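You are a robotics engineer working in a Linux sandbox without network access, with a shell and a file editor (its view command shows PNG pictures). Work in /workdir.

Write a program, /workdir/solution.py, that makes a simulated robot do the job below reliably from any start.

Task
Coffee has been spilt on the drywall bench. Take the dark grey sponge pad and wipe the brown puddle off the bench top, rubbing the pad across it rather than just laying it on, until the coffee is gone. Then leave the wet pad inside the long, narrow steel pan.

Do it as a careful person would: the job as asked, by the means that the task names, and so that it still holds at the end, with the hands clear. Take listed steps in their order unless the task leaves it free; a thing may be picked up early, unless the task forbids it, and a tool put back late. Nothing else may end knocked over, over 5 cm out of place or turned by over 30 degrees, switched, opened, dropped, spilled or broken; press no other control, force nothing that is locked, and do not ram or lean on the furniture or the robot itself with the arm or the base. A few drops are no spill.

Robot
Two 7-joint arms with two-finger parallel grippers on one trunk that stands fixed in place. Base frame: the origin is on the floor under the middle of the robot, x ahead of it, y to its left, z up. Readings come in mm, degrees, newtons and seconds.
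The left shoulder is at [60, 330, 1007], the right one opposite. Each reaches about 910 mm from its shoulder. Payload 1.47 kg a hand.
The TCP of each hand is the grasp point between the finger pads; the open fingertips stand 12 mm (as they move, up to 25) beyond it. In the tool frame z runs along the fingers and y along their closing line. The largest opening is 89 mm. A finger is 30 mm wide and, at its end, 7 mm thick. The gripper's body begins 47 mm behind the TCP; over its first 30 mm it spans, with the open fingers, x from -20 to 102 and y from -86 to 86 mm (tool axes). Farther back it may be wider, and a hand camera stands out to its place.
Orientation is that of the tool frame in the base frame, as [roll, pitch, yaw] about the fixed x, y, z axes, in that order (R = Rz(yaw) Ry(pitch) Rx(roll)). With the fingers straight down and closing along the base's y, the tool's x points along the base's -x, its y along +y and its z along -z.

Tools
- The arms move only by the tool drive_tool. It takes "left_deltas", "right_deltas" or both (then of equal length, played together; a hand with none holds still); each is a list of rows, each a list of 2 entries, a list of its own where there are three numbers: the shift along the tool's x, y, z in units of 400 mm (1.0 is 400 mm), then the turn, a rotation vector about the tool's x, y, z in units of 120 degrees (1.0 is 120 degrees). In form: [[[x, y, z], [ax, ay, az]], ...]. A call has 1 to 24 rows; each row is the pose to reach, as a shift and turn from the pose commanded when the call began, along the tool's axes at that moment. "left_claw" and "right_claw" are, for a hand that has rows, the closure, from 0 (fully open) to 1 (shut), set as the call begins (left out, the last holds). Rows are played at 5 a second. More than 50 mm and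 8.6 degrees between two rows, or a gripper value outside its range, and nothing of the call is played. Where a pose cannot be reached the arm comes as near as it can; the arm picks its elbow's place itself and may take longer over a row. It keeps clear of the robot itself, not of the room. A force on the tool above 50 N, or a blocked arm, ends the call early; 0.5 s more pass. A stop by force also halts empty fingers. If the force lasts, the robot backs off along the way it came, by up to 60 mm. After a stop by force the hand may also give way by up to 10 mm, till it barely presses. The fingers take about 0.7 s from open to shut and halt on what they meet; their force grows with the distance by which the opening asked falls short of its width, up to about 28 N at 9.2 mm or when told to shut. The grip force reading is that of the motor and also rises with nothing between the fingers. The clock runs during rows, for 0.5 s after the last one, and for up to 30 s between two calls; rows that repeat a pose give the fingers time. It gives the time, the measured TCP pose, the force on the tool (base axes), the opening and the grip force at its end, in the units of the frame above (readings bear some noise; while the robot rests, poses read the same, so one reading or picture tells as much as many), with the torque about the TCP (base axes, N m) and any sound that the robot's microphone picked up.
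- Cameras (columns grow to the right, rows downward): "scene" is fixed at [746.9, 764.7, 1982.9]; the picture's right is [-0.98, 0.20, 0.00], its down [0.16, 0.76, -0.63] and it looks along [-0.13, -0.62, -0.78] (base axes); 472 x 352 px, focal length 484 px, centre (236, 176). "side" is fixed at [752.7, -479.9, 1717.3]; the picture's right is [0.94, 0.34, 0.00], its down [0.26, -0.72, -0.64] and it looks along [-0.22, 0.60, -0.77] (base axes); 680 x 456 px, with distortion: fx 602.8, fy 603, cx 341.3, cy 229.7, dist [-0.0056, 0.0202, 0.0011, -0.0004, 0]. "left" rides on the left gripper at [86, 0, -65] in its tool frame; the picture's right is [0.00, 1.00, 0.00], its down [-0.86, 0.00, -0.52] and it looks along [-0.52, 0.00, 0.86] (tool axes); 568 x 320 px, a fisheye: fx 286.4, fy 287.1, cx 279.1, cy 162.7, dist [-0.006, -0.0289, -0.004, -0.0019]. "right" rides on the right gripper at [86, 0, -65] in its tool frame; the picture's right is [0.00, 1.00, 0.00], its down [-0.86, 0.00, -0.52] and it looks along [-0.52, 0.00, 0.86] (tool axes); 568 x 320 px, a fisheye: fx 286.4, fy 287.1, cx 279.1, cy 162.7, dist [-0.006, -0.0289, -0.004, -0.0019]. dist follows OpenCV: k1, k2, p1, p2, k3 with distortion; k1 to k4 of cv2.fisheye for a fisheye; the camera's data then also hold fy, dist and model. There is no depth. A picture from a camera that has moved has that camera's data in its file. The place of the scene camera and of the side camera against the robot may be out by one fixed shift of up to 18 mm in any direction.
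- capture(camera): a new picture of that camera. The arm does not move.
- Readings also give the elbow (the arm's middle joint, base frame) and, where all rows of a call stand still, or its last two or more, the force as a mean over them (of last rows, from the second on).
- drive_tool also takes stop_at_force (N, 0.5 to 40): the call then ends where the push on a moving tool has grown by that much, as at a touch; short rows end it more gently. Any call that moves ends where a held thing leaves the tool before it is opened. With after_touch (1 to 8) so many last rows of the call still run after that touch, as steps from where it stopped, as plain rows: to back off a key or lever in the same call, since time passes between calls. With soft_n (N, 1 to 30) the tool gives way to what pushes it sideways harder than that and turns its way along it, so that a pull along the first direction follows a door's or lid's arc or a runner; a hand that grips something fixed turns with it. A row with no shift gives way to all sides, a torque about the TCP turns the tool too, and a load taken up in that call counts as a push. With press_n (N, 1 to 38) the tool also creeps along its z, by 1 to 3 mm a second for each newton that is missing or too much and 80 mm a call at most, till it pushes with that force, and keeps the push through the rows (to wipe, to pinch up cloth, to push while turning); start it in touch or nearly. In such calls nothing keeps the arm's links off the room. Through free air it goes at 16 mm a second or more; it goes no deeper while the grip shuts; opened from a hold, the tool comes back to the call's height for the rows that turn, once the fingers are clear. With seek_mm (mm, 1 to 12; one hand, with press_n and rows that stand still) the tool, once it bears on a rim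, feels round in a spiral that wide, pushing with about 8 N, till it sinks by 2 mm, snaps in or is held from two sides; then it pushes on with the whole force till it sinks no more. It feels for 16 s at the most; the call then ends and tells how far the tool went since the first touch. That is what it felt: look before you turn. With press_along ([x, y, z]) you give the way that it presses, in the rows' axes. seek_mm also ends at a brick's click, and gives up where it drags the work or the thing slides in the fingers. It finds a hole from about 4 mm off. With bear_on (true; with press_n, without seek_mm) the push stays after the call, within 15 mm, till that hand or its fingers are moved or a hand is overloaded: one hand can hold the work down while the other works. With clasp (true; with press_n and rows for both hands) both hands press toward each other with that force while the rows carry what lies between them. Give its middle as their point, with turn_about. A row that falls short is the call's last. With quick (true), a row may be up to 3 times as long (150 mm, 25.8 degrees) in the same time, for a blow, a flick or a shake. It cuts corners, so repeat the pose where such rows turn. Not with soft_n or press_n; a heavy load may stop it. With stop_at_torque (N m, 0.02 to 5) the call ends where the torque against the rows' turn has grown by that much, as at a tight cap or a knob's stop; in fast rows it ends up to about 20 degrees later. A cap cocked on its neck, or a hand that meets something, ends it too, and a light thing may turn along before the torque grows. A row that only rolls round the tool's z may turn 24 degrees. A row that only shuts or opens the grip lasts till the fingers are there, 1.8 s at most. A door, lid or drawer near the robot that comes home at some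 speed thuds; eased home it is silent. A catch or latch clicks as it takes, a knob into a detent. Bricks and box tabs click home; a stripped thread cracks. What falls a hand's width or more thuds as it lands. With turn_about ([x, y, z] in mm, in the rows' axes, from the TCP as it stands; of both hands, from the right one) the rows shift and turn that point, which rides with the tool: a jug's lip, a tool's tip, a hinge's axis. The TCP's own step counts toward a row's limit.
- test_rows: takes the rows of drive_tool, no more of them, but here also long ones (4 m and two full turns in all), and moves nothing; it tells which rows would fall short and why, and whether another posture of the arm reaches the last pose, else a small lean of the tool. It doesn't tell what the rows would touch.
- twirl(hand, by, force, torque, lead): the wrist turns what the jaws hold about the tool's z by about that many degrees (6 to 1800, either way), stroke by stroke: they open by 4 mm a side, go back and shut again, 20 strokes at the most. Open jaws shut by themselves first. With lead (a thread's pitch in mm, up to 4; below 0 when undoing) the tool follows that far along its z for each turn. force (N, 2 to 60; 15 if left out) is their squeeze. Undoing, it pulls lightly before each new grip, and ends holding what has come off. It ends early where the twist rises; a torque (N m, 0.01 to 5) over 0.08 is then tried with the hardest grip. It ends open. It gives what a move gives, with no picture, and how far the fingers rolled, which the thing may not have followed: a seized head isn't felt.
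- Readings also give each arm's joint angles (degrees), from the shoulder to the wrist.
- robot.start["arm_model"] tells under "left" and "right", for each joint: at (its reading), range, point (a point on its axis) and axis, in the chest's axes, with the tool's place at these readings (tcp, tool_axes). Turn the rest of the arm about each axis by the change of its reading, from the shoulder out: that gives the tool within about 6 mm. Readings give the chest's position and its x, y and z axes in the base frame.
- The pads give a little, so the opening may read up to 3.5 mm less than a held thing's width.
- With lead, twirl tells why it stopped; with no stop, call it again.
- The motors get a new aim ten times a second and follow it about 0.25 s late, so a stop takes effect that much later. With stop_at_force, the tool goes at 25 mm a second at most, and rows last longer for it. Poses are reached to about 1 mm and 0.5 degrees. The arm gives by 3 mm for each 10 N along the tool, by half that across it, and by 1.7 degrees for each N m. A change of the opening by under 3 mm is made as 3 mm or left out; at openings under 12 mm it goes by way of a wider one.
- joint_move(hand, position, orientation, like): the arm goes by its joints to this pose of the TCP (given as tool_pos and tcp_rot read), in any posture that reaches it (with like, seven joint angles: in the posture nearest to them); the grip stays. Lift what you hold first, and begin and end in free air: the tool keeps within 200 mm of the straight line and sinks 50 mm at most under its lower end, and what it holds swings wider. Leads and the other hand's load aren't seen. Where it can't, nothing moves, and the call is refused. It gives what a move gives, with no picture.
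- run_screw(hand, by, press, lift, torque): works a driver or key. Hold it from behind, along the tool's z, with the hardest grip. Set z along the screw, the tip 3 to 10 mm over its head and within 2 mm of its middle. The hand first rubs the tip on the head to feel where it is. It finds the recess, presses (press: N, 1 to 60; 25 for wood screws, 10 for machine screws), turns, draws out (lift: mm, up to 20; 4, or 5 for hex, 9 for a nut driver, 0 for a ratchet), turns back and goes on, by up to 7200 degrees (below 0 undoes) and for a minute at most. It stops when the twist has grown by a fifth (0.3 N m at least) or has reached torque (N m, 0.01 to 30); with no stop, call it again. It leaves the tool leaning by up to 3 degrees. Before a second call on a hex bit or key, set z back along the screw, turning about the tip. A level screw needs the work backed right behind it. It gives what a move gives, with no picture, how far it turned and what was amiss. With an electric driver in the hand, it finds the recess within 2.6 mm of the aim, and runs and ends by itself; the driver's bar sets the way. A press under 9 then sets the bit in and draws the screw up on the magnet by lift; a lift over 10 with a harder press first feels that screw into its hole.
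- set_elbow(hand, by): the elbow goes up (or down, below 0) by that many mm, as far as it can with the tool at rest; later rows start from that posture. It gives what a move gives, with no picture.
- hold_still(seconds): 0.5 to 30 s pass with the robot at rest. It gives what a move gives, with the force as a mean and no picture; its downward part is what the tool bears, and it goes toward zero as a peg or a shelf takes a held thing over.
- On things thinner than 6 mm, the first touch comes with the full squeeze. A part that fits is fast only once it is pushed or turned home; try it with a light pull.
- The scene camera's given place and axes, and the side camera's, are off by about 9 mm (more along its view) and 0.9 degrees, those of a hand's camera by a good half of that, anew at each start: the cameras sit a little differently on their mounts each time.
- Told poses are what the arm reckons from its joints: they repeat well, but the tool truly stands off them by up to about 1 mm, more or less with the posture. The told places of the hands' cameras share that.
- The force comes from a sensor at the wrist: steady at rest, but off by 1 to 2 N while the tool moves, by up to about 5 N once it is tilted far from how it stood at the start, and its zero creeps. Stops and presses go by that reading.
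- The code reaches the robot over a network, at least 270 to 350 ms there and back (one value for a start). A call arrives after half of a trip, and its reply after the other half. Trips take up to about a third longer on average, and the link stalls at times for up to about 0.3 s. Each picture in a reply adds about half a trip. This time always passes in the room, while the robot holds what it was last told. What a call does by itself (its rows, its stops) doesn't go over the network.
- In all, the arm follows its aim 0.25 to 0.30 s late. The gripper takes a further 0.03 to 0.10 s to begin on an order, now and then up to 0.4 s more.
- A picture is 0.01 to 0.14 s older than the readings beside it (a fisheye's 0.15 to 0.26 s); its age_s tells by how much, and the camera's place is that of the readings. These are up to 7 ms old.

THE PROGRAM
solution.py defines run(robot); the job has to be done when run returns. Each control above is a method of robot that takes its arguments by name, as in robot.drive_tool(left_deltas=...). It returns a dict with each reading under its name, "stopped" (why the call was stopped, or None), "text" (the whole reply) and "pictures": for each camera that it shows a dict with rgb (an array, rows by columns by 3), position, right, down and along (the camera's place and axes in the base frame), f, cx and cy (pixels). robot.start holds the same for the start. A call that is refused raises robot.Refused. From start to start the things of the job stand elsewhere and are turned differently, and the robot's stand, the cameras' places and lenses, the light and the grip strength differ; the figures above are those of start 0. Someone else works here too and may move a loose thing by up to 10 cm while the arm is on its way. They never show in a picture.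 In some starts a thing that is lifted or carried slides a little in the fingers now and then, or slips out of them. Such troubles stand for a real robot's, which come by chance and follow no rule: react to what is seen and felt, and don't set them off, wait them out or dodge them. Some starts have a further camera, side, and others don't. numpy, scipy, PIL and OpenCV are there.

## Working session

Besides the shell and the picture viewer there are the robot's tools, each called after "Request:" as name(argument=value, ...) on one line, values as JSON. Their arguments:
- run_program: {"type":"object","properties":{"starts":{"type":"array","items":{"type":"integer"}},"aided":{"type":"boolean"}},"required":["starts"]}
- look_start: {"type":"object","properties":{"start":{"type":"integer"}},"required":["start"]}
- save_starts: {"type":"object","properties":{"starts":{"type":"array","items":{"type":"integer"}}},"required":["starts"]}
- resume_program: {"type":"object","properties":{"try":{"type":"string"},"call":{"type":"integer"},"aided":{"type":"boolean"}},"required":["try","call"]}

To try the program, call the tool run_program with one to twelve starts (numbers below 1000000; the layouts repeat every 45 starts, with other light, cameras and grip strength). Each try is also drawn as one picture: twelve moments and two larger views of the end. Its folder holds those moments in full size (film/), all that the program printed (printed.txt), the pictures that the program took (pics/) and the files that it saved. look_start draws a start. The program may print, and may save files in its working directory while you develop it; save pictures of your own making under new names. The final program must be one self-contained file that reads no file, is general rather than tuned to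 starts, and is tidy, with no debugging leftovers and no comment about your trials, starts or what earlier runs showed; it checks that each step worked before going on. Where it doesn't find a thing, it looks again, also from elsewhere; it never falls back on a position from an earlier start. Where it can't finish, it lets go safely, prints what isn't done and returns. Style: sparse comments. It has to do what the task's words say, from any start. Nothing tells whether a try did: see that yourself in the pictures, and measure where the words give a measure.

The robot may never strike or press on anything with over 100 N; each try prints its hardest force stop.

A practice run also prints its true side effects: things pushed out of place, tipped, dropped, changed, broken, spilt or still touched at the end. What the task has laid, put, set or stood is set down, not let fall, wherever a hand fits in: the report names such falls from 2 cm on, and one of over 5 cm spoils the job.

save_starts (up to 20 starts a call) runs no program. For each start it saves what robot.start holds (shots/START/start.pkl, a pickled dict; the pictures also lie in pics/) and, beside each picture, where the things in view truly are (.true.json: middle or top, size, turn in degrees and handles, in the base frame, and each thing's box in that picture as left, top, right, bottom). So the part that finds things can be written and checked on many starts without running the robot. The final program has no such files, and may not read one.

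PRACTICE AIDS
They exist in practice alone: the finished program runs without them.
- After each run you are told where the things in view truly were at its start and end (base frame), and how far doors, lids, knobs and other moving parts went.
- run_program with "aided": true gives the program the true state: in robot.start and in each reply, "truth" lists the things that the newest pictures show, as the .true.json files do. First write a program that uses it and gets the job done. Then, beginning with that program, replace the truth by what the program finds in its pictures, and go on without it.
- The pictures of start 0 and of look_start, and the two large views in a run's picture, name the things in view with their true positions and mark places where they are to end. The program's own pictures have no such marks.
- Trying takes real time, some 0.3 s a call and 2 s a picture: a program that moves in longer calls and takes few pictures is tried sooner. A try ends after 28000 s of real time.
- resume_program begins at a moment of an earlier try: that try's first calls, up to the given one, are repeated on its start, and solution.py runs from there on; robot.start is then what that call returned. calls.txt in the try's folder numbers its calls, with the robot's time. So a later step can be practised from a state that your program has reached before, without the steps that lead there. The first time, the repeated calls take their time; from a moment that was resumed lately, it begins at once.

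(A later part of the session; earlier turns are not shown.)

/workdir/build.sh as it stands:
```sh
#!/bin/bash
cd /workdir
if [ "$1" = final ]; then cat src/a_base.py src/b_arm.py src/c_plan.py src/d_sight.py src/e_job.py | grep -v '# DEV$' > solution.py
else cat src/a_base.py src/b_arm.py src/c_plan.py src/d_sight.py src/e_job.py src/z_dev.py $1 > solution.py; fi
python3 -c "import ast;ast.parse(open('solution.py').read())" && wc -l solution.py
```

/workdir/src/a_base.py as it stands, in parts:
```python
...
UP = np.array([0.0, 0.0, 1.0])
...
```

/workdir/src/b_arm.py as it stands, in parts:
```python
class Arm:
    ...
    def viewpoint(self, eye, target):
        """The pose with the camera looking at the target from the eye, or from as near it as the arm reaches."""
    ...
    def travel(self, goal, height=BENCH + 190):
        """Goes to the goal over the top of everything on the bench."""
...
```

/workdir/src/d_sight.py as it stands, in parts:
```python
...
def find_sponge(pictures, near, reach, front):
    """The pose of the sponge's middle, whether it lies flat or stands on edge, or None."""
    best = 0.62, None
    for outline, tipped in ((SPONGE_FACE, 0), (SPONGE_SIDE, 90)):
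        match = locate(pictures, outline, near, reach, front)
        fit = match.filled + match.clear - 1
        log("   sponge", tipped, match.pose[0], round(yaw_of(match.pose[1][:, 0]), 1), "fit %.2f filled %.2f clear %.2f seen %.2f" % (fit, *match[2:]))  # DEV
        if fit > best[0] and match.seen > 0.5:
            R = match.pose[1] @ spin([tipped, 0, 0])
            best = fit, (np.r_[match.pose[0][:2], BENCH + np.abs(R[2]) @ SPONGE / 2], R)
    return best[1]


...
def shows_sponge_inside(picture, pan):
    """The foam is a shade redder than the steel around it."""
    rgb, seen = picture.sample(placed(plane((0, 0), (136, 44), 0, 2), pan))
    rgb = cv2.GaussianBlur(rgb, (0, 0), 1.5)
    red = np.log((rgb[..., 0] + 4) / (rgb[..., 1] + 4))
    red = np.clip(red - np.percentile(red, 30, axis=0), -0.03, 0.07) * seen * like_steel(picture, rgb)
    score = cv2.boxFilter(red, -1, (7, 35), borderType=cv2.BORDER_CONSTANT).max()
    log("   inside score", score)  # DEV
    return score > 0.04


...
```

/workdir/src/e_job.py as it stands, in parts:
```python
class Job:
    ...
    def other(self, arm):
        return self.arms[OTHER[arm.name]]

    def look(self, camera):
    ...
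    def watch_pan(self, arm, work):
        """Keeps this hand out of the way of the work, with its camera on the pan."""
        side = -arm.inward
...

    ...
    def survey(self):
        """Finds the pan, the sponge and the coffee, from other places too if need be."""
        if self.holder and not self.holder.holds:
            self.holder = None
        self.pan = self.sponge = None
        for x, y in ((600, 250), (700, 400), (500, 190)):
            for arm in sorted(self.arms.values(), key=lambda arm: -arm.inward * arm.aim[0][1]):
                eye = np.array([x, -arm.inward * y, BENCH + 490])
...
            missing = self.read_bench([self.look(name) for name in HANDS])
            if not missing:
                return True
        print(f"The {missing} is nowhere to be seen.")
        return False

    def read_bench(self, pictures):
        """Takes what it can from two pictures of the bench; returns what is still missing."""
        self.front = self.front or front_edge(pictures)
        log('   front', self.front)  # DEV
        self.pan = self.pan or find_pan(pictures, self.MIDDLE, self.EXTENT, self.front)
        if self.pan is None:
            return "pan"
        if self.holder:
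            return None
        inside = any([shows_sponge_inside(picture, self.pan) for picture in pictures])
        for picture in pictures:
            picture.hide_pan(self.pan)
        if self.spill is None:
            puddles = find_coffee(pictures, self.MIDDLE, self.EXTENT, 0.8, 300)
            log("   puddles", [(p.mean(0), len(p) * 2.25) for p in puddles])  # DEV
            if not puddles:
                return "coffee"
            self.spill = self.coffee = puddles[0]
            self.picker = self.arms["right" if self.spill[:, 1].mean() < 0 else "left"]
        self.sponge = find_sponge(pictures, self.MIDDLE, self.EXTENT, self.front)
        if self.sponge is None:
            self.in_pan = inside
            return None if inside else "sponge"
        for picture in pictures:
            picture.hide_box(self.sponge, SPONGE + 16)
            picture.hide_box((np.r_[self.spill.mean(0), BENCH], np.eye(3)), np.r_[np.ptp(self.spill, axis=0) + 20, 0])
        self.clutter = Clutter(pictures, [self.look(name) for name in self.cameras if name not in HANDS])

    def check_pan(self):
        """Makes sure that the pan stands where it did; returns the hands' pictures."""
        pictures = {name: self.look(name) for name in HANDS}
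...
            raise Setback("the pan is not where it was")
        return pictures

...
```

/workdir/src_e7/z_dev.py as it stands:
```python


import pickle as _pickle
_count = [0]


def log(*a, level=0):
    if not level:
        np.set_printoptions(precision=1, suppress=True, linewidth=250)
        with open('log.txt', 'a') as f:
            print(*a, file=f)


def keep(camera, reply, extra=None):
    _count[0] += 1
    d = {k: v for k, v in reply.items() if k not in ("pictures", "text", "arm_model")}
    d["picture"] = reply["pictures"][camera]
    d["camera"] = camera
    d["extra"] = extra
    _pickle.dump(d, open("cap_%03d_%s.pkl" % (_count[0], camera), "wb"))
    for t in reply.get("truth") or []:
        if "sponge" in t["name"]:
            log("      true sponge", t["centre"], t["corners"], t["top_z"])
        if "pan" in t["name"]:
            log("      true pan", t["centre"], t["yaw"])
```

View /workdir/dev/m.png

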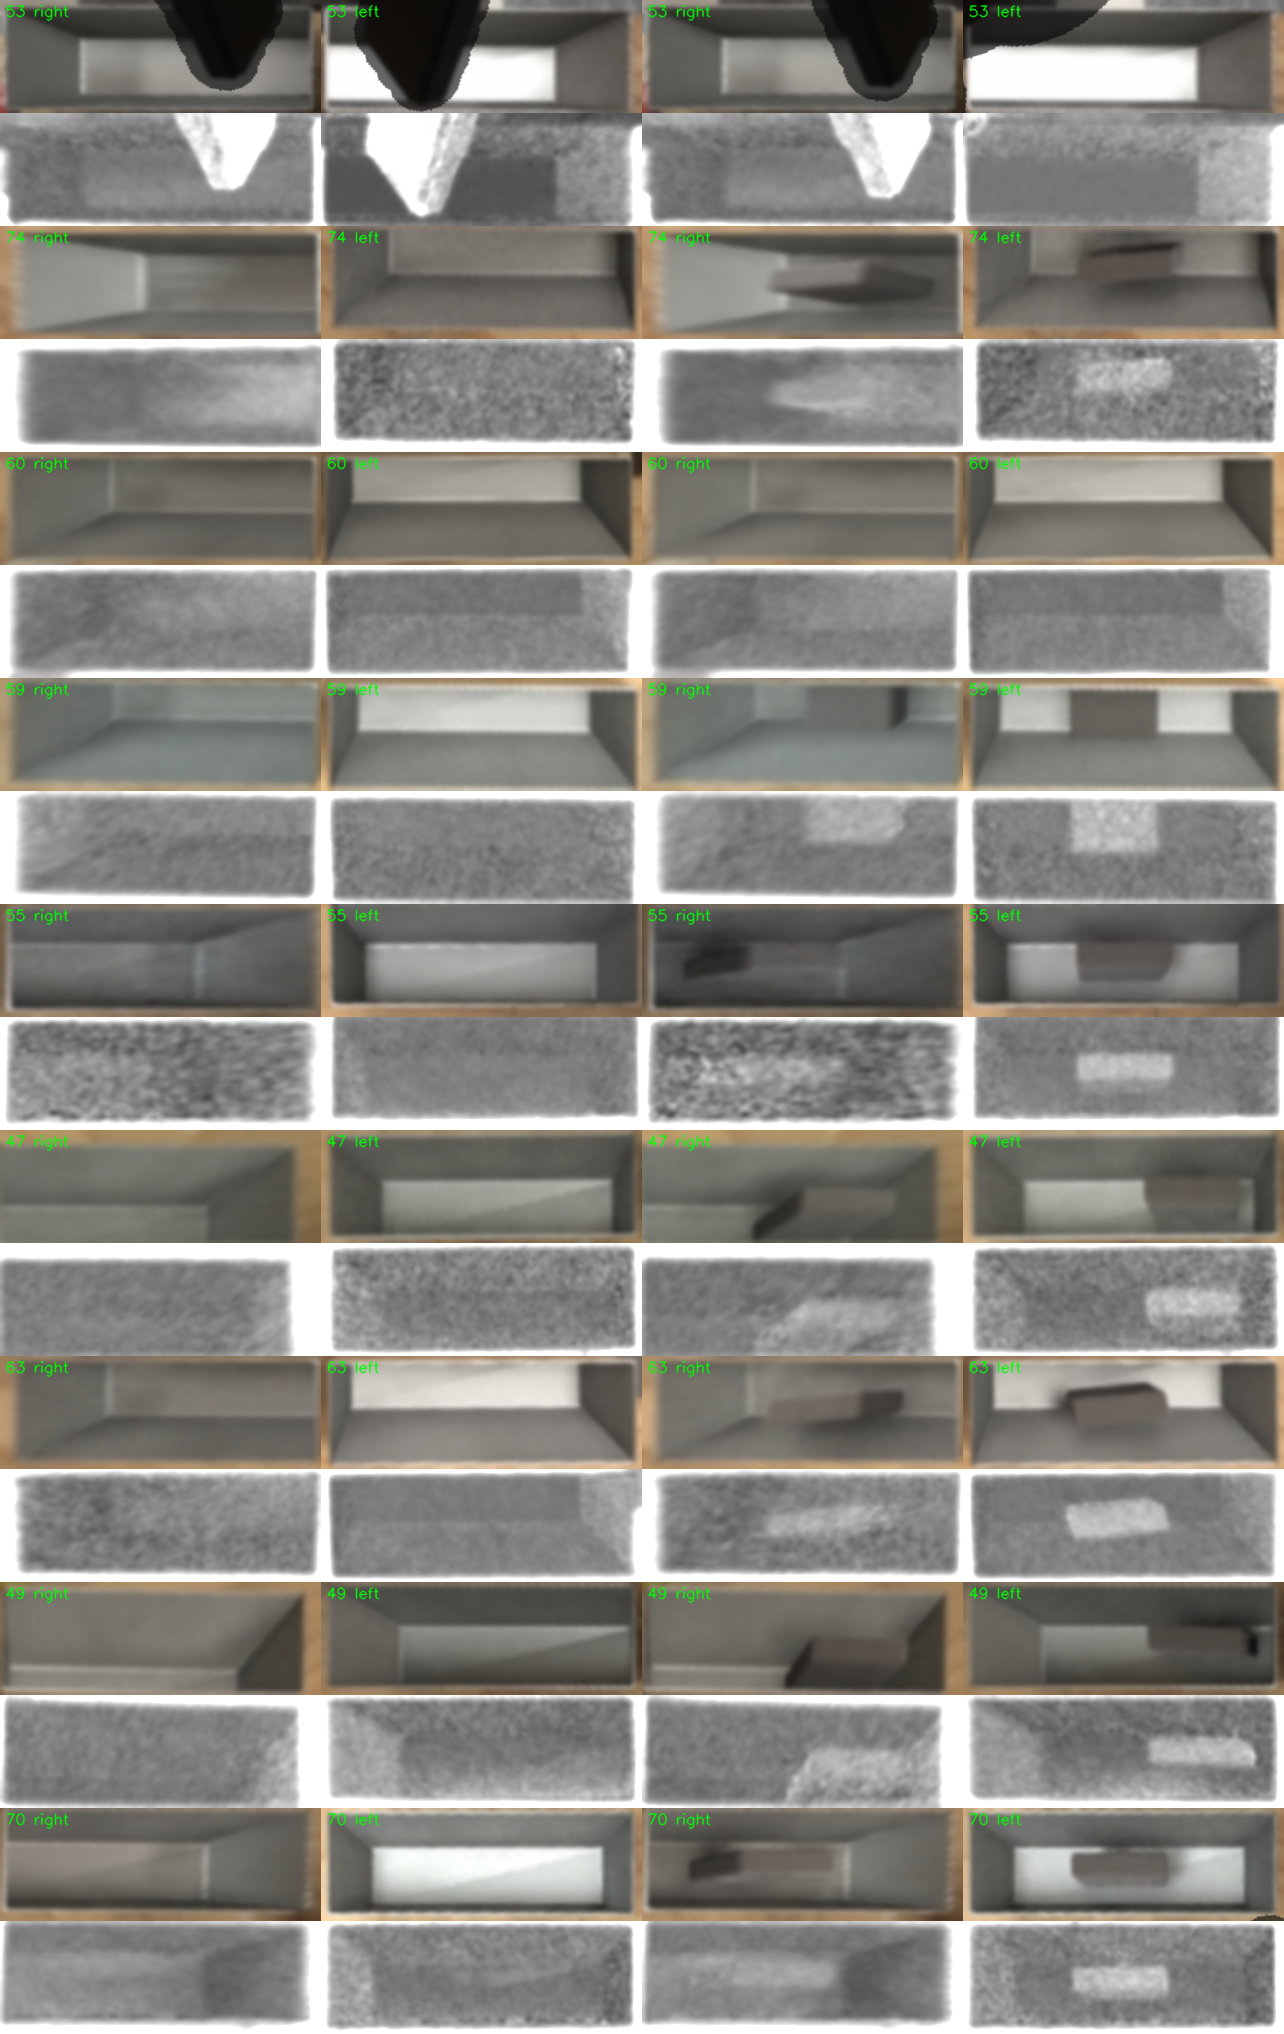

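```bash
cd /workdir && python3 - <<'E'
def sub(path,a,b):
    s=open(path).read(); assert s.count(a)==1,(path,a); open(path,'w').write(s.replace(a,b))
D='src/d_sight.py'; J='src/e_job.py'
sub(D,"best = 0.62, None","best = 0.56, None")
sub(D,'"""The foam is a shade redder than the steel around it."""','"""Seen from above, the foam is a shade redder than the steel around it."""')
sub(J,"        inside = any([shows_sponge_inside(picture, self.pan) for picture in pictures])\n","")
sub(J,'''            self.in_pan = inside
            return None if inside else "sponge"
''','''            return "sponge"
''')
sub(J,'''            if not missing:
                return True
''','''            self.in_pan = missing == "sponge" and self.look_into_pan()
            if self.in_pan or not missing:
                return True
''')
sub(J,'''    def check_pan(self):''','''    def look_into_pan(self):
        arm = self.arms["left" if self.pan[0][1] > 0 else "right"]
        self.watch_pan(self.other(arm), self.pan[0])
        arm.travel(arm.viewpoint(self.pan[0] + 380 * UP, self.pan[0]))
        return shows_sponge_inside(self.look(arm.name), self.pan)

    def check_pan(self):''')
E
./build.sh; sed -n '/^class Job/,$p' src/e_job.py
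```

```text
1004 solution.py
class Job:
    """What is known of the bench, and the steps of the work."""
    MIDDLE, EXTENT = np.array([700, 0]), np.array([280, 480])

    def __init__(self, robot):
        self.robot, self.readings = robot, dict(robot.start)
        self.arms = {name: Arm(robot, name, self.readings) for name in HANDS}
        self.cameras = {}
        for name, data in robot.start["pictures"].items():
            picture = Picture(data)
            picture.wood = picture.bench_colour()
            correction = mount_correction(picture, self.arms[name].pose) if name in HANDS else np.zeros(6)
            self.cameras[name] = correction, picture.wood
            keep(name, robot.start, "start")  # DEV
        self.front = self.pan = self.sponge = self.clutter = None
        self.spill = self.coffee = None  # points of the puddle as first seen, and of what is left
        self.picker = None
        self.holder = self.held = self.level = None  # the sponge in the tool frame, and its axes at rest
        self.wipes, self.clean, self.in_pan = 0, False, False

    def other(self, arm):
        return self.arms[OTHER[arm.name]]

    def look(self, camera):
        correction, wood = self.cameras[camera]
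        reply = self.robot.capture(camera=camera)
        keep(camera, {**self.readings, **reply}, None, self)  # DEV
        picture = Picture(reply["pictures"][camera], correction)
        picture.wood = wood
        for arm in self.arms.values():
            for centres, radius in arm.spheres(outside=arm.name != camera):
                picture.hide(centres, radius)
        if self.holder:
            picture.hide_box(joined(self.holder.pose, self.held), SPONGE + 12)
        return picture

    def watch_pan(self, arm, work):
        """Keeps this hand out of the way of the work, with its camera on the pan."""
        side = -arm.inward
        arm.travel(arm.viewpoint(np.array([620, side * max(260, side * work[1] + 360), BENCH + 470]), self.pan[0]))

    def room_by_pan(self, points):
        return room_outside(points, self.pan)

    def room(self, points):
        return min(self.room_by_pan(points), self.clutter.room(points))

    def survey(self):
        """Finds the pan, the sponge and the coffee, from other places too if need be."""
        if self.holder and not self.holder.holds:
            self.holder = None
        self.pan = self.sponge = None
        for x, y in ((600, 250), (700, 400), (500, 190)):
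            for arm in sorted(self.arms.values(), key=lambda arm: -arm.inward * arm.aim[0][1]):
                eye = np.array([x, -arm.inward * y, BENCH + 490])
                arm.travel(arm.viewpoint(eye, np.array([x + 95, -arm.inward * 250, BENCH])))
            missing = self.read_bench([self.look(name) for name in HANDS])
            self.in_pan = missing == "sponge" and self.look_into_pan()
            if self.in_pan or not missing:
                return True
        print(f"The {missing} is nowhere to be seen.")
        return False

    def read_bench(self, pictures):
        """Takes what it can from two pictures of the bench; returns what is still missing."""
        self.front = self.front or front_edge(pictures)
        log('   front', self.front)  # DEV
        self.pan = self.pan or find_pan(pictures, self.MIDDLE, self.EXTENT, self.front)
        if self.pan is None:
            return "pan"
        if self.holder:
            return None
        for picture in pictures:
            picture.hide_pan(self.pan)
        if self.spill is None:
            puddles = find_coffee(pictures, self.MIDDLE, self.EXTENT, 0.8, 300)
            log("   puddles", [(p.mean(0), len(p) * 2.25) for p in puddles])  # DEV
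            if not puddles:
                return "coffee"
            self.spill = self.coffee = puddles[0]
            self.picker = self.arms["right" if self.spill[:, 1].mean() < 0 else "left"]
        self.sponge = find_sponge(pictures, self.MIDDLE, self.EXTENT, self.front)
        if self.sponge is None:
            return "sponge"
        for picture in pictures:
            picture.hide_box(self.sponge, SPONGE + 16)
            picture.hide_box((np.r_[self.spill.mean(0), BENCH], np.eye(3)), np.r_[np.ptp(self.spill, axis=0) + 20, 0])
        self.clutter = Clutter(pictures, [self.look(name) for name in self.cameras if name not in HANDS])

    def look_into_pan(self):
        arm = self.arms["left" if self.pan[0][1] > 0 else "right"]
        self.watch_pan(self.other(arm), self.pan[0])
        arm.travel(arm.viewpoint(self.pan[0] + 380 * UP, self.pan[0]))
        return shows_sponge_inside(self.look(arm.name), self.pan)

    def check_pan(self):
        """Makes sure that the pan stands where it did; returns the hands' pictures."""
        pictures = {name: self.look(name) for name in HANDS}
        if pan_has_moved(pictures.values(), self.pan, self.front):
            raise Setback("the pan is not where it was")
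        return pictures

    def check_hold(self):
        if not self.holder.holds:
            self.holder = None
            raise Setback("the sponge is not in the fingers")

    def follow_sponge(self, arm):
        """Finds the sponge anew under this hand; returns how far it is from where it was."""
        picture = self.check_pan()[arm.name]
        picture.hide_pan(self.pan)
        before, self.sponge = self.sponge, find_sponge([picture], self.sponge[0], 120, self.front)
        if self.sponge is None:
            raise Setback("the sponge is not where it was")
        return apart(before, self.sponge, SPONGE[0])

    def pick_up(self):
        for _ in range(7):
            for room, arm in product((self.room, self.room_by_pan), (self.picker, self.other(self.picker))):
                grasp = plan_grasp(arm, self.sponge, room)
                pull = None if grasp else plan_pull(arm, self.sponge, room)
                if grasp or pull:
                    break
            else:
                raise Setback("no hand can get at the sponge")
            log("pick", arm.name, room.__name__, "pull" if pull else "grasp")  # DEV
            self.watch_pan(self.other(arm), self.sponge[0])
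            if pull:
                self.draw_nearer(arm, *pull)
            elif self.grasp(arm, grasp, room):
                return
        raise Setback("the sponge could not be picked up")

    def draw_nearer(self, arm, behind, pull):
        """Hooks the fingertips behind a sponge that lies too far off for a grasp."""
        lookout = arm.viewpoint(self.sponge[0] + 190 * UP, self.sponge[0])
        arm.travel(lookout)
        if self.follow_sponge(arm) > 8:
            return
        arm.grip(36)
        arm.travel(shifted(behind, 30 * UP), BENCH + 110)
        if arm.move(behind, step=10, stop_at_force=6):
            arm.move(shifted(behind, pull), shifted(behind, 0.9 * pull), step=10)
        arm.move(shifted(arm.aim, 50 * UP), step=20)
        arm.travel(arm.viewpoint(self.sponge[0] + pull + 190 * UP, self.sponge[0] + pull), BENCH + 110)
        arm.grip(OPEN)
        self.follow_sponge(arm)

    def grasp(self, arm, grasp, room):
        """Closes in on the sponge with a look at each stage; tells whether it is in the fingers."""
        if arm.width < OPEN - 3:
            arm.grip(OPEN)
        hover = arm.within_reach(shifted(grasp, 80 * UP))
        arm.travel(hover)
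        if self.follow_sponge(arm) > 18:
            return False
        grasp, planned_for = plan_grasp(arm, self.sponge, room), self.sponge
        if grasp is None:
            return False
        arm.travel(shifted(grasp, 22 * UP), hover[0][2])
        if self.follow_sponge(arm) > 7:
            return False
        grasp = shifted(grasp, self.sponge[0] - planned_for[0])
        if not arm.move(grasp, step=10, stop_at_force=6):
            raise Setback("the fingers met something on their way down")
        arm.grip(50 if is_flat(self.sponge) else 18)
        self.look(arm.name)  # DEV
        p, R = joined(inverse(grasp), self.sponge)
        R = max((R * flip for flip in ([1, 1, 1], [1, -1, -1], [-1, 1, -1], [-1, -1, 1])), key=np.trace)
        self.holder, self.held, self.level = arm, (p, R), grasp[1] @ R
        arm.move(shifted(grasp, 20 * UP), arm.within_reach(shifted(grasp, 70 * UP)), step=20)
        self.check_hold()
        return True

    def plan_on_bench(self, planner, *arguments):
        arguments = self.holder, self.held, self.level, *arguments
        return planner(*arguments, self.room) or planner(*arguments, self.room_by_pan)

    def wipe(self):
        arm = self.holder
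        course = self.plan_on_bench(plan_wipe, self.coffee)
        if course is None:
            self.pass_on("the coffee is out of this hand's reach")
        course = [shifted(pose, -2 * UP) for pose in course]
        self.watch_pan(self.other(arm), course[-1][0])
        arm.travel(arm.within_reach(shifted(course[0], 60 * UP)))
        self.check_hold()
        self.check_pan()
        arm.move(shifted(course[0], 16 * UP), step=25)
        unloaded = arm.force[2]
        touched = arm.move(course[0], step=5, stop_at_force=15) and arm.force[2] - unloaded > 1
        rubbed = touched and arm.move(*course[1:], step=13)
        arm.move(shifted(arm.aim, 25 * UP), step=12)
        self.check_hold()
        if not rubbed:
            self.lay_down()
            raise Setback("the sponge did not bear on the bench as it should")

    def remains(self):
        """Looks at the wiped place with the free hand; returns the points that are still brown."""
        arm, free = self.holder, self.other(self.holder)
        middle = np.r_[self.spill.mean(0), BENCH]
        aside = middle + [60, -260 * arm.inward, 200]
        arm.travel(arm.within_reach((aside, arm.aim[1])))
        for offset in ([0, 0, 300], [-60, 120 * arm.inward, 330]):
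            free.travel(free.viewpoint(middle + offset, middle))
            self.check_hold()
            picture = self.look(free.name)
            if picture.sample(np.c_[self.spill, np.full(len(self.spill), BENCH)][None])[1].mean() > 0.99:
                patches = find_coffee([picture], middle[:2], np.ptp(self.spill, axis=0) / 2 + 90, 0.5, 8)
                log("   remains", [(p.mean(0), len(p) * 2.25) for p in patches])  # DEV
                return np.vstack(patches + [np.zeros((0, 2))])
        raise Setback("the wiped place is hidden")

    def wipe_up(self):
        while not self.clean and self.wipes < 6:
            self.wipe()
            self.wipes += 1
            left = self.remains()
            # Small spots that further rubbing does not shrink are marks in the wood.
            self.clean = len(left) == 0 or 0.7 * len(self.coffee) < len(left) < 0.04 * len(self.spill)
            self.coffee = left

    def hand_over(self):
        """The free hand takes the sponge by its thickness, at the end that the holder leaves free."""
        giver, taker = self.holder, self.other(self.holder)
        shown = np.array([570, -10 * giver.inward, BENCH + 200]), downward(0, 0, -45 * giver.inward)
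        take = joined(shown, (np.array([32, -33 * giver.inward, 0]), spin([-90 * giver.inward, 0, 0])))
        ready = shifted(take, -75 * take[1][:, 2])
        taker.travel(shifted(ready, -120 * take[1][:, 2]))
        giver.travel(joined(shown, inverse(shifted(self.held, [0, 0, 5]))))
        self.check_hold()
        taker.grip(70)
        taker.move(ready)
        if taker.move(take, step=15, stop_at_force=8):
            taker.grip(18)
        if not taker.holds or taker.width > 26:
            taker.grip(70)
            taker.move(ready, step=15)
            self.check_hold()
            self.watch_pan(taker, shown[0])
            self.lay_down()
            raise Setback("the other hand did not get hold of the sponge")
        giver.grip(82)
        giver.move(shifted(giver.aim, -70 * giver.aim[1][:, 2]), step=15)
        self.holder, self.held = taker, joined(inverse(take), shown)
        self.level = downward(0) @ self.held[1]
        self.check_hold()

    def put_in_pan(self):
        arm = self.holder
        plan = next(filter(None, (plan_set_down(arm, self.held, self.pan, gap) for gap in (0, 15, 35))), None)
        if plan is None:
            self.pass_on("the pan is out of this hand's reach")
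        over, down = plan
        self.watch_pan(self.other(arm), self.pan[0])
        arm.travel(arm.within_reach(shifted(over, 60 * UP)))
        arm.move(over, step=20, stop_at_force=8)
        self.check_hold()
        close = refine([self.check_pan()[arm.name]], PAN_TOP, self.pan).pose
        across = self.pan[1][:, 1]
        off = (placed(placed(down[0], inverse(self.pan)), close) - down[0]) @ across * across
        over, down = shifted(over, off), shifted(down, off)
        arm.move(over)
        log("down", down[0], "off", off)  # DEV
        try:
            for force in (3, 5):
                arm.move(shifted(down, 10 * unit(down[0] - over[0])), step=10, stop_at_force=force)
                self.check_hold()
                if arm.pose[0][2] < down[0][2] + 10:
                    break
            else:
                raise Setback("the sponge met something above the pan's floor")
            self.check_pan()
            arm.grip(36)
            self.holder = None
        finally:
            arm.move(over, step=12)

    def lay_down(self):
        arm = self.holder
        rest = self.plan_on_bench(plan_rest)
        if rest is None:
            raise Setback("there is no free spot for the sponge")
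        self.watch_pan(self.other(arm), rest[0])
        arm.travel(shifted(rest, 25 * UP))
        arm.move(rest, step=6, stop_at_force=4)
        arm.grip(OPEN if arm.width > 35 else 50)
        self.holder = None
        arm.move(shifted(arm.aim, 50 * UP), step=15)

    def pass_on(self, why):
        """Lays the sponge down for the other hand to pick up."""
        self.picker = self.other(self.holder)
        self.lay_down()
        raise Setback(why)

    def work(self):
        for _ in range(10):
            try:
                if not self.survey() or self.in_pan:
                    return
                if not self.holder:
                    self.pick_up()
                self.wipe_up()
                if self.holder.width > 35:
                    self.hand_over()
                self.put_in_pan()
            except (Setback, self.robot.Refused) as setback:
                print("Trying again:", setback)
                log("SETBACK", setback)  # DEV

    def give_up(self):
        steps = [self.lay_down] if self.holder and self.holder.holds and self.pan else []
        for step in steps + [partial(arm.travel, arm.aim, BENCH + 300) for arm in self.arms.values()]:
            with suppress(Setback, self.robot.Refused):
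                step()


def run(robot):
    job = Job(robot)
    job.work()
    if not job.in_pan:
        job.give_up()
        print("Not done: the sponge is not in the pan.")
    if not job.clean:
        print("Not done: the coffee is not all wiped up.")
```

```bash
cd /workdir && cat build.sh && wc -l src/*.py && cat src/a_base.py src/b_arm.py
```

```text
#!/bin/bash
cd /workdir
if [ "$1" = final ]; then cat src/a_base.py src/b_arm.py src/c_plan.py src/d_sight.py src/e_job.py | grep -v '# DEV$' > solution.py
else cat src/a_base.py src/b_arm.py src/c_plan.py src/d_sight.py src/e_job.py src/z_dev.py $1 > solution.py; fi
python3 -c "import ast;ast.parse(open('solution.py').read())" && wc -l solution.py
  108 src/a_base.py
  124 src/b_arm.py
  142 src/c_plan.py
  260 src/d_sight.py
  329 src/e_job.py
   41 src/z_dev.py
 1004 total
"""Wipe the coffee off the bench with the sponge, then set the sponge down in the steel pan.

One hand takes the sponge by its width and wipes. That grip is too wide for the pan, so the
other hand takes the sponge over by its thickness and stands it on the pan's floor.
Lengths are in mm; a pose is a pair of a position and a matrix whose columns are the axes.
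"""
from collections import namedtuple
from contextlib import suppress
from functools import partial
from itertools import product

import cv2
import numpy as np
from scipy import ndimage
from scipy.optimize import minimize
from scipy.spatial.transform import Rotation

HANDS = ("right", "left")
INWARD = {"right": 1, "left": -1}
OTHER = {"right": "left", "left": "right"}
UP = np.array([0.0, 0.0, 1.0])
OPEN = 88.9
CAMERA = np.array([86.0, 0.0, -65.0])  # in the tool frame; it looks 31 degrees toward the fingers
BENCH = 900.0
SPONGE = np.array([100.0, 68.0, 26.0])
PAN_RIM = np.array([154.0, 51.5, BENCH + 78])  # half length, half width, height
PAN_FLOOR = np.array([136.0, 33.5, BENCH + 4])


class Setback(Exception):
    """A step did not work out; the job goes on from a new look at the bench."""


def unit(v):
    return np.asarray(v, float) / np.linalg.norm(v)


def spin(v):
    return cv2.Rodrigues(np.radians(np.asarray(v, float)))[0]


def turn_of(R):
    return np.degrees(Rotation.from_matrix(R).as_rotvec())


def heading(yaw):
    return np.array([np.cos(np.radians(yaw)), np.sin(np.radians(yaw)), 0.0])


def yaw_of(v):
    return np.degrees(np.arctan2(v[1], v[0]))


def lean_of(v):
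    """The turn that takes straight down into this direction."""
    axis = np.cross(-UP, v)
    return np.degrees(np.arctan2(np.linalg.norm(axis), -v[2])) * axis / max(np.linalg.norm(axis), 1e-9)


def downward(yaw, pitch=0.0, roll=0.0):
    """Tool axes with x along yaw; pitch swings the fingers toward x, roll toward y."""
    return spin(yaw * UP) @ np.diag([1.0, -1.0, -1.0]) @ spin([0, pitch, 0]) @ spin([-roll, 0, 0])


def placed(points, pose):
    return points @ pose[1].T + pose[0]


def joined(outer, inner):
    return placed(inner[0], outer), outer[1] @ inner[1]


def inverse(pose):
    return -pose[0] @ pose[1], pose[1].T


def shifted(pose, by):
    return pose[0] + by, pose[1]


def apart(a, b, length):
    """How far the ends of a thing of this length move between two of its poses."""
    return np.linalg.norm(a[0] - b[0]) + np.linalg.norm(np.cross(a[1][:, 0], b[1][:, 0])) * length / 2


def lattice(*axes):
    return np.stack(np.meshgrid(*axes, indexing="ij"), -1).reshape(-1, len(axes)).astype(float)


def box(size, n=2):
    return lattice(*[np.linspace(-s / 2, s / 2, n) for s in size])


def fingertip(width):
    """How far the fingertips stand beyond the TCP at this opening."""
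    return np.sqrt(55 ** 2 - (35.5 - (OPEN - width) / 2) ** 2) - 30


def hand_points(width):
    """Points on the outside of the gripper and its camera, in the tool frame."""
    tip, back = fingertip(width), np.linspace(0, 64, 9)
    outer = width / 2 + np.interp(back, [0, 8, 16, 36, 64], [7, 8, 12, 12, 36])
    fingers = [(x, s * y, tip - b) for b, y in zip(back, outer) for x in (-15, 15) for s in (-1, 1)]
    knuckles = lattice([-20, 0, 20], (width / 2 + 42) * np.array([-1, -0.5, 0.5, 1]), [-50, -77])
    body = lattice([-40, 0, 40], [-52, 0, 52], [-75, -130, -190, -250])
    camera = lattice([70, 86, 102], [-20, 0, 20], [-47, -80])
    block = lattice([-80], [-22, 22], [-80, -130])
    return np.vstack([fingers, knuckles, body, camera, block])


class Arm:
    """One arm: its readings, its reach and smooth moves of its tool."""

    def __init__(self, robot, name, readings):
        self.robot, self.name, self.readings = robot, name, readings
        self.inward = INWARD[name]
        self.shoulder = np.array(readings["chest position"]) + [60, -330 * self.inward, 0]
        self.aim = self.pose
        self.stopped = None

    @property
    def pose(self):
        turn = Rotation.from_euler("xyz", self.readings[self.name + "_tcp_rot"], degrees=True)
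        return np.array(self.readings[self.name + "_tool_pos"], float), turn.as_matrix()

    @property
    def width(self):
        return self.readings[self.name + "_width"]

    @property
    def holds(self):
        return self.readings[self.name + "_grasp_force"] > 1.5

    @property
    def force(self):
        return np.array(self.readings[self.name + "_wrist_force"], float)

    def spheres(self, outside):
        """Spheres that cover the fingers and, for a camera outside this hand, the whole arm."""
        pose, half, tip = self.pose, self.width / 2, fingertip(self.width)
        parts = [(placed(lattice([-11, -4, 4, 11], [-half - 4, half + 4], tip - np.arange(3, 48, 6)), pose), 7),
                 (placed(lattice([0], [-half - 30, -half - 14, half + 14, half + 30], [tip - 46, tip - 64]), pose), 19)]
        if outside:
            wrist, elbow = pose[0] - 247 * pose[1][:, 2], np.array(self.readings[self.name + "_elbow"])
            parts += [(placed(lattice([-45, 0, 45, 90], [0], [-70, -105]), pose), 42),
                      (placed(lattice([0], [0], np.arange(-100, -250, -35)), pose), 70),
                      (np.vstack([np.linspace(wrist, elbow, 8), np.linspace(elbow, self.shoulder, 6)]), 95)]
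        return parts

    def spare(self, pose):
        """How much farther the arm could stretch at this pose."""
        fingers = pose[1][:, 2]
        v = pose[0] - 247 * fingers - self.shoulder
        along = v @ fingers
        across = np.sqrt(np.maximum((v * v).sum(-1) - along ** 2, 0))
        return 648 - np.hypot(along, across - 76)

    def within_reach(self, pose, spare=6):
        back = unit((self.shoulder - pose[0]) * [1, 1, 0])
        for _ in range(40):
            lack = spare - self.spare(pose)
            if lack < 0.3:
                break
            pose = shifted(pose, lack * back)
        return pose

    def viewpoint(self, eye, target):
        """The pose with the camera looking at the target from the eye, or from as near it as the arm reaches."""
        outward = yaw_of(eye - self.shoulder)
        for short in range(0, 400, 10):
            at = eye - short * heading(outward)
            R = spin(lean_of(target - at)) @ downward(outward, 31)
            pose = at - R @ CAMERA, R
            if self.spare(pose) > 12:
                break
        return pose

    def swing(self, R):
        """Axes as a lean from the vertical and a yaw, counted the way the wrist can turn."""
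        lean = lean_of(R[:, 2])
        yaw = self.inward * yaw_of(spin(-lean) @ R[:, 0])
        return np.r_[lean[:2], self.inward * ((yaw + 165) % 360 - 165)]

    def can_turn_to(self, pose):
        outward = yaw_of(pose[0] - self.shoulder)
        yaw = self.inward * self.swing(pose[1])[2]
        return abs(yaw) < 162 and -160 < yaw - self.inward * outward + 12 < 160

    def path(self, goals, step, turn):
        poses, (p, R) = [], self.aim
        for goal in goals:
            a, b = self.swing(R), self.swing(goal[1])
            angle = np.linalg.norm((b - a)[:2]) + abs(b[2] - a[2])
            n = int(max(np.linalg.norm(goal[0] - p) / step, angle / turn)) + 1
            for t in np.arange(1, n + 1) / n:
                s = a + t * (b - a)
                poses.append(self.within_reach((p + t * (goal[0] - p), spin([s[0], s[1], 0]) @ downward(s[2])), 3))
            p, R = goal
        return poses

    def play(self, poses, **options):
        """Drives through the poses; tells whether the last one was reached."""
        for first in range(0, len(poses), 24):
            part = poses[first:first + 24]
            steps = [joined(inverse(self.aim), pose) for pose in part]
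            rows = [[(p / 400).tolist(), (turn_of(R) / 120).tolist()] for p, R in steps]
            reply = self.robot.drive_tool(**{self.name + "_deltas": rows}, **options)
            self.readings.update(reply)
            self.stopped = reply["stopped"]
            p, R = joined(inverse(self.pose), part[-1])
            miss = max(np.linalg.norm(p), 2 * np.linalg.norm(turn_of(R)))
            self.aim = self.pose if self.stopped or miss > 8 or "out of reach" in reply["text"] else part[-1]
            log(self.name, np.round(self.pose[0]), np.round(self.swing(self.pose[1])), "F", self.force, "w", self.width, "g", self.readings[self.name + "_grasp_force"], "t", reply["time"], "miss", round(miss, 1), reply["stopped"] or "", [l for l in reply["text"].split("\n") if not l.startswith(("time", "left_", "right_", "chest", "left joints", "right joints", "stopped in"))] or "")  # DEV
            if self.stopped or miss > 8:
                return False
        return True

    def move(self, *goals, step=35, turn=8, **options):
        return self.play(self.path(goals, step, turn), **options)

    def grip(self, width):
        self.play([self.aim] * 4, **{self.name + "_claw": float(np.clip(1 - width / OPEN, 0, 1))})

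    def travel(self, goal, height=BENCH + 190):
        """Goes to the goal over the top of everything on the bench."""
        for _ in range(3):
            ends = [self.within_reach(shifted(pose, max(height - pose[0][2], 0) * UP)) for pose in (self.aim, goal)]
            if self.move(*ends, goal):
                return
            if self.stopped:
                break
        raise Setback(f"the {self.name} arm was held up on its way")
```

```bash
cd /workdir && cat src/c_plan.py src/z_dev.py
```

```text
def pan_walls(points, pan):
    """Signed distances beyond the pan's ends and sides, and the height over its rim."""
    local = placed(points, inverse(pan))
    z = points[..., 2]
    share = np.clip((z - PAN_FLOOR[2]) / (PAN_RIM[2] - PAN_FLOOR[2]), 0, 1)[..., None]
    half = PAN_FLOOR[:2] + share * (PAN_RIM[:2] - PAN_FLOOR[:2])
    return np.abs(local[..., :2]) - half, z - PAN_RIM[2]


def room_outside(points, pan):
    beyond, above = pan_walls(points, pan)
    return np.hypot(np.linalg.norm(np.maximum(beyond, 0), axis=-1), np.maximum(above, 0)).min(-1)


def room_inside(points, pan):
    beyond, above = pan_walls(points, pan)
    inside = -beyond.max(-1) - 5
    return np.where(above > 0, np.hypot(above, np.maximum(inside, 0)), inside).min(-1)


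def resting(R, points, height):
    """The height of the TCP at which the lowest of the points is at the given height."""
    return height - (points @ R[2]).min()


def is_flat(sponge):
    return abs(sponge[1][2, 2]) > 0.7


def plan_grasp(arm, sponge, room):
    """A pose that straddles the sponge near one end, or None."""
    flat = is_flat(sponge)
    yaw, best = yaw_of(sponge[1][:, 0]), (np.inf, None)
    opened, closed = hand_points(OPEN), hand_points(50 if flat else 18)
    for flip, pitch, roll in product((0, 180), (0, -6, 6, -12, 12, -18, 18), (0, -3, 3, -6, 6)):
        R = downward(yaw + flip, pitch, roll)
        p = sponge[0] - (17 if flat else 0) * heading(yaw + flip)
        p[2] = resting(R, closed, BENCH + (5 if flat else 44))
        p -= (p[2] - BENCH - (17 if flat else 56)) * R[:, 2] * [1, 1, 0]
        if arm.spare((p + 20 * UP, R)) < 4 or not arm.can_turn_to((p, R)):
            continue
        free = room(placed(opened, (p, R)))
        cost = abs(pitch) + 3 * abs(roll) + 3 * max(20 - free, 0) + abs(arm.swing(R)[2] - 40 * arm.inward) / 30
        if free > 4 and cost < best[0]:
            best = cost, (p, R)
    return best[1]


def plan_pull(arm, sponge, room):
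    """A pose with the fingertips just behind the sponge, and the shift that draws it nearer."""
    outward = yaw_of(sponge[0] - arm.shoulder)
    faces = yaw_of(sponge[1][:, 0]) + 90 * np.arange(4)
    faces = (faces - outward + 180) % 360 - 180 + outward
    points, best = hand_points(36), (np.inf, None)
    for yaw, pitch in product(faces[np.abs(faces - outward) < 50], (30, 36, 42, 48, 54)):
        R, away = downward(yaw, pitch), heading(yaw)
        depth = (placed(box(SPONGE), sponge) @ away).max() - sponge[0] @ away
        low = points[np.argmin(points @ R[2])] @ R.T * [1, 1, 0]
        low = (low @ away) * away
        p = sponge[0] + (depth + 14) * away - low
        p[2] = resting(R, points, BENCH + 7)
        if arm.spare((p + 30 * UP, R)) < 4:
            continue
        for length in range(100, 30, -10):
            pull = -length * away
            swept = np.vstack([placed(points, (p + t * pull, R)) for t in (0, 0.5, 1)] + [placed(box(SPONGE, 4), shifted(sponge, pull + 14 * away))])
            cost = pitch + 2 * max(20 - room(swept), 0) + abs(yaw - outward) / 3 + abs(length - np.clip(np.linalg.norm(sponge[0] - arm.shoulder) - 722, 50, 100))
            if room(swept) > 4 and cost < best[0]:
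                best = cost, ((p, R), pull)
    return best[1]


def plan_set_down(arm, held, pan, gap):
    """The poses over the pan and `gap` above its floor for a sponge held by its thickness, or None."""
    sponge = placed(box(SPONGE, 5), held)
    shut, parted = np.vstack([hand_points(20), sponge]), hand_points(36)
    spots = placed(lattice(np.linspace(-72, 72, 9), [-12, -6, 0, 6, 12], [0]), pan)
    along, across = np.abs(placed(spots, inverse(pan)))[:, :2].T
    yaw, best = yaw_of(pan[1][:, 0]), (np.inf, None)
    tilts = sorted(product(range(-30, 31, 6), range(-36, 37, 4)), key=lambda t: abs(t[0]) + abs(t[1]))
    for (pitch, roll), flip in product(tilts, (0, 180)):
        if abs(pitch) + abs(roll) >= best[0]:
            break
        R = downward(yaw + flip, pitch, roll)
        foot = sponge[np.argsort(sponge @ R[2])[:25]].mean(0) @ R.T
        p = spots - foot
        p[:, 2] = resting(R, sponge, PAN_FLOOR[2] + gap)
        reached = arm.spare((p, R)) > 10
        if not reached.any() or not arm.can_turn_to((p[reached][0], R)):
            continue
        for lean in (0, 0.5, 1):
            lift = (PAN_RIM[2] - PAN_FLOOR[2] - gap + 12) * (UP + lean * R[:, 2] * [1, 1, 0] / R[2, 2])
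            free = np.min([room_inside((p + t * lift)[:, None] + points @ R.T, pan)
                           for points, ts in ((shut, (0.1, 0.4, 0.7)), (parted, (0, 0.2))) for t in ts], 0)
            cost = abs(pitch) + abs(roll) + 4 * np.maximum(12 - free, 0) + along / 25 + across / 6 + lean
            cost[~reached | (arm.spare((p + lift, R)) < 6) | (free < -2)] = np.inf
            i = np.argmin(cost)
            if cost[i] < best[0]:
                best = cost[i], ((p[i] + lift, R), (p[i], R))
                log("    plan", pitch, roll, flip, lean, "free", round(free[i], 1), "along", along[i], across[i], level=1)  # DEV
    return best[1]


def plan_wipe(arm, held, level, coffee, room):
    """Tool poses that rub the sponge, with the axes `level` turned about the vertical, over the coffee."""
    points = np.vstack([placed(hand_points(50), inverse(held)), box(SPONGE, 4)])
    height = BENCH + np.abs(level[2]) @ SPONGE / 2
    best = np.inf, None
    for turn in sorted(range(-180, 180, 15), key=abs):
        axes = spin(turn * UP) @ level
        long = heading(yaw_of(axes[:, 0]))
        across = np.cross(UP, long)
        spread = coffee @ np.column_stack([long, across])[:2]
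        middle, half = (spread.max(0) + spread.min(0)) / 2, np.ptp(spread, axis=0) / 2
        for over, shift in product((36, 20, 4), product((0, -15, 15, -30, 30), (0, -20, 20))):
            cost = abs(turn) / 6 + (36 - over) + np.abs(shift).sum()
            if cost >= best[0]:
                continue
            lane, stroke = max(half[0] - 36 + over / 2, over / 4), half[1] + over
            centre = (middle[0] + shift[0]) * long + (middle[1] + shift[1]) * across + height * UP
            spots = centre + lattice([-lane, lane], [-stroke, 0, stroke]) @ [long, across]
            tool = joined((spots, axes), inverse(held))
            if arm.spare(tool).min() < 8 or not arm.can_turn_to((tool[0][0], tool[1])):
                continue
            free = room((spots[:, None] + points @ axes.T).reshape(-1, 3))
            cost += 3 * max(18 - free, 0)
            if free > 4 and cost < best[0]:
                short = max(half[1], 15) / stroke
                course = [(0, short), (0, -short), (0, short), (0, -1), (1, 1), (1, -1), (-1, 1), (-1, -1), (0, 1), (0, -1), (0, 0)]
                best = cost, [joined((centre + a * lane * long + b * stroke * across, axes), inverse(held)) for a, b in course]
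    return best[1]


def plan_rest(arm, held, level, room):
    """A pose that lays the sponge on a free spot near the middle of the bench, or None."""
    spots = lattice([570, 620, 670], np.arange(-300, 301, 50))
    for spot in sorted(spots, key=lambda spot: np.linalg.norm(spot - [600, 0])):
        course = plan_wipe(arm, held, level, spot[None], room)
        if course:
            return course[-1]


import pickle as _pickle
import sys as _sys
_count = [0]


def log(*a, level=0):
    if not level:
        np.set_printoptions(precision=1, suppress=True, linewidth=250)
        with open('log.txt', 'a') as f:
            print(*a, file=f)


def keep(camera, reply, extra=None, job=None):
    _count[0] += 1
    d = {k: v for k, v in reply.items() if k not in ("pictures", "text", "arm_model")}
    d["picture"] = reply["pictures"][camera]
    d["camera"] = camera
    if job is not None:
        names, f = [], _sys._getframe(2)
        while f and f.f_code.co_name != "work":
            if not f.f_code.co_name.startswith("<"):
                names.append(f.f_code.co_name)
            f = f.f_back
        extra = ".".join(names[::-1][-3:])
        d["state"] = {k: getattr(job, k) for k in ("pan", "sponge", "spill", "held", "cameras")}
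        d["state"]["holder"] = job.holder and job.holder.name
        log("   look", _count[0], camera, extra)
    d["extra"] = extra
    _pickle.dump(d, open("cap_%03d_%s.pkl" % (_count[0], camera), "wb"))
    out = []
    for t in reply.get("truth") or []:
        if "sponge" in t["name"]:
            k = np.array(t["corners"])
            a, b = k[1] - k[0] + k[2] - k[3], k[3] - k[0] + k[2] - k[1]
            out += ["sponge", t["centre"], round(yaw_of(a if np.linalg.norm(a) > np.linalg.norm(b) else b) % 180, 1)]
        if "pan" in t["name"]:
            out += ["pan", t["centre"], t["yaw"] % 180]
    if out:
        log("      TRUE", *out)
```

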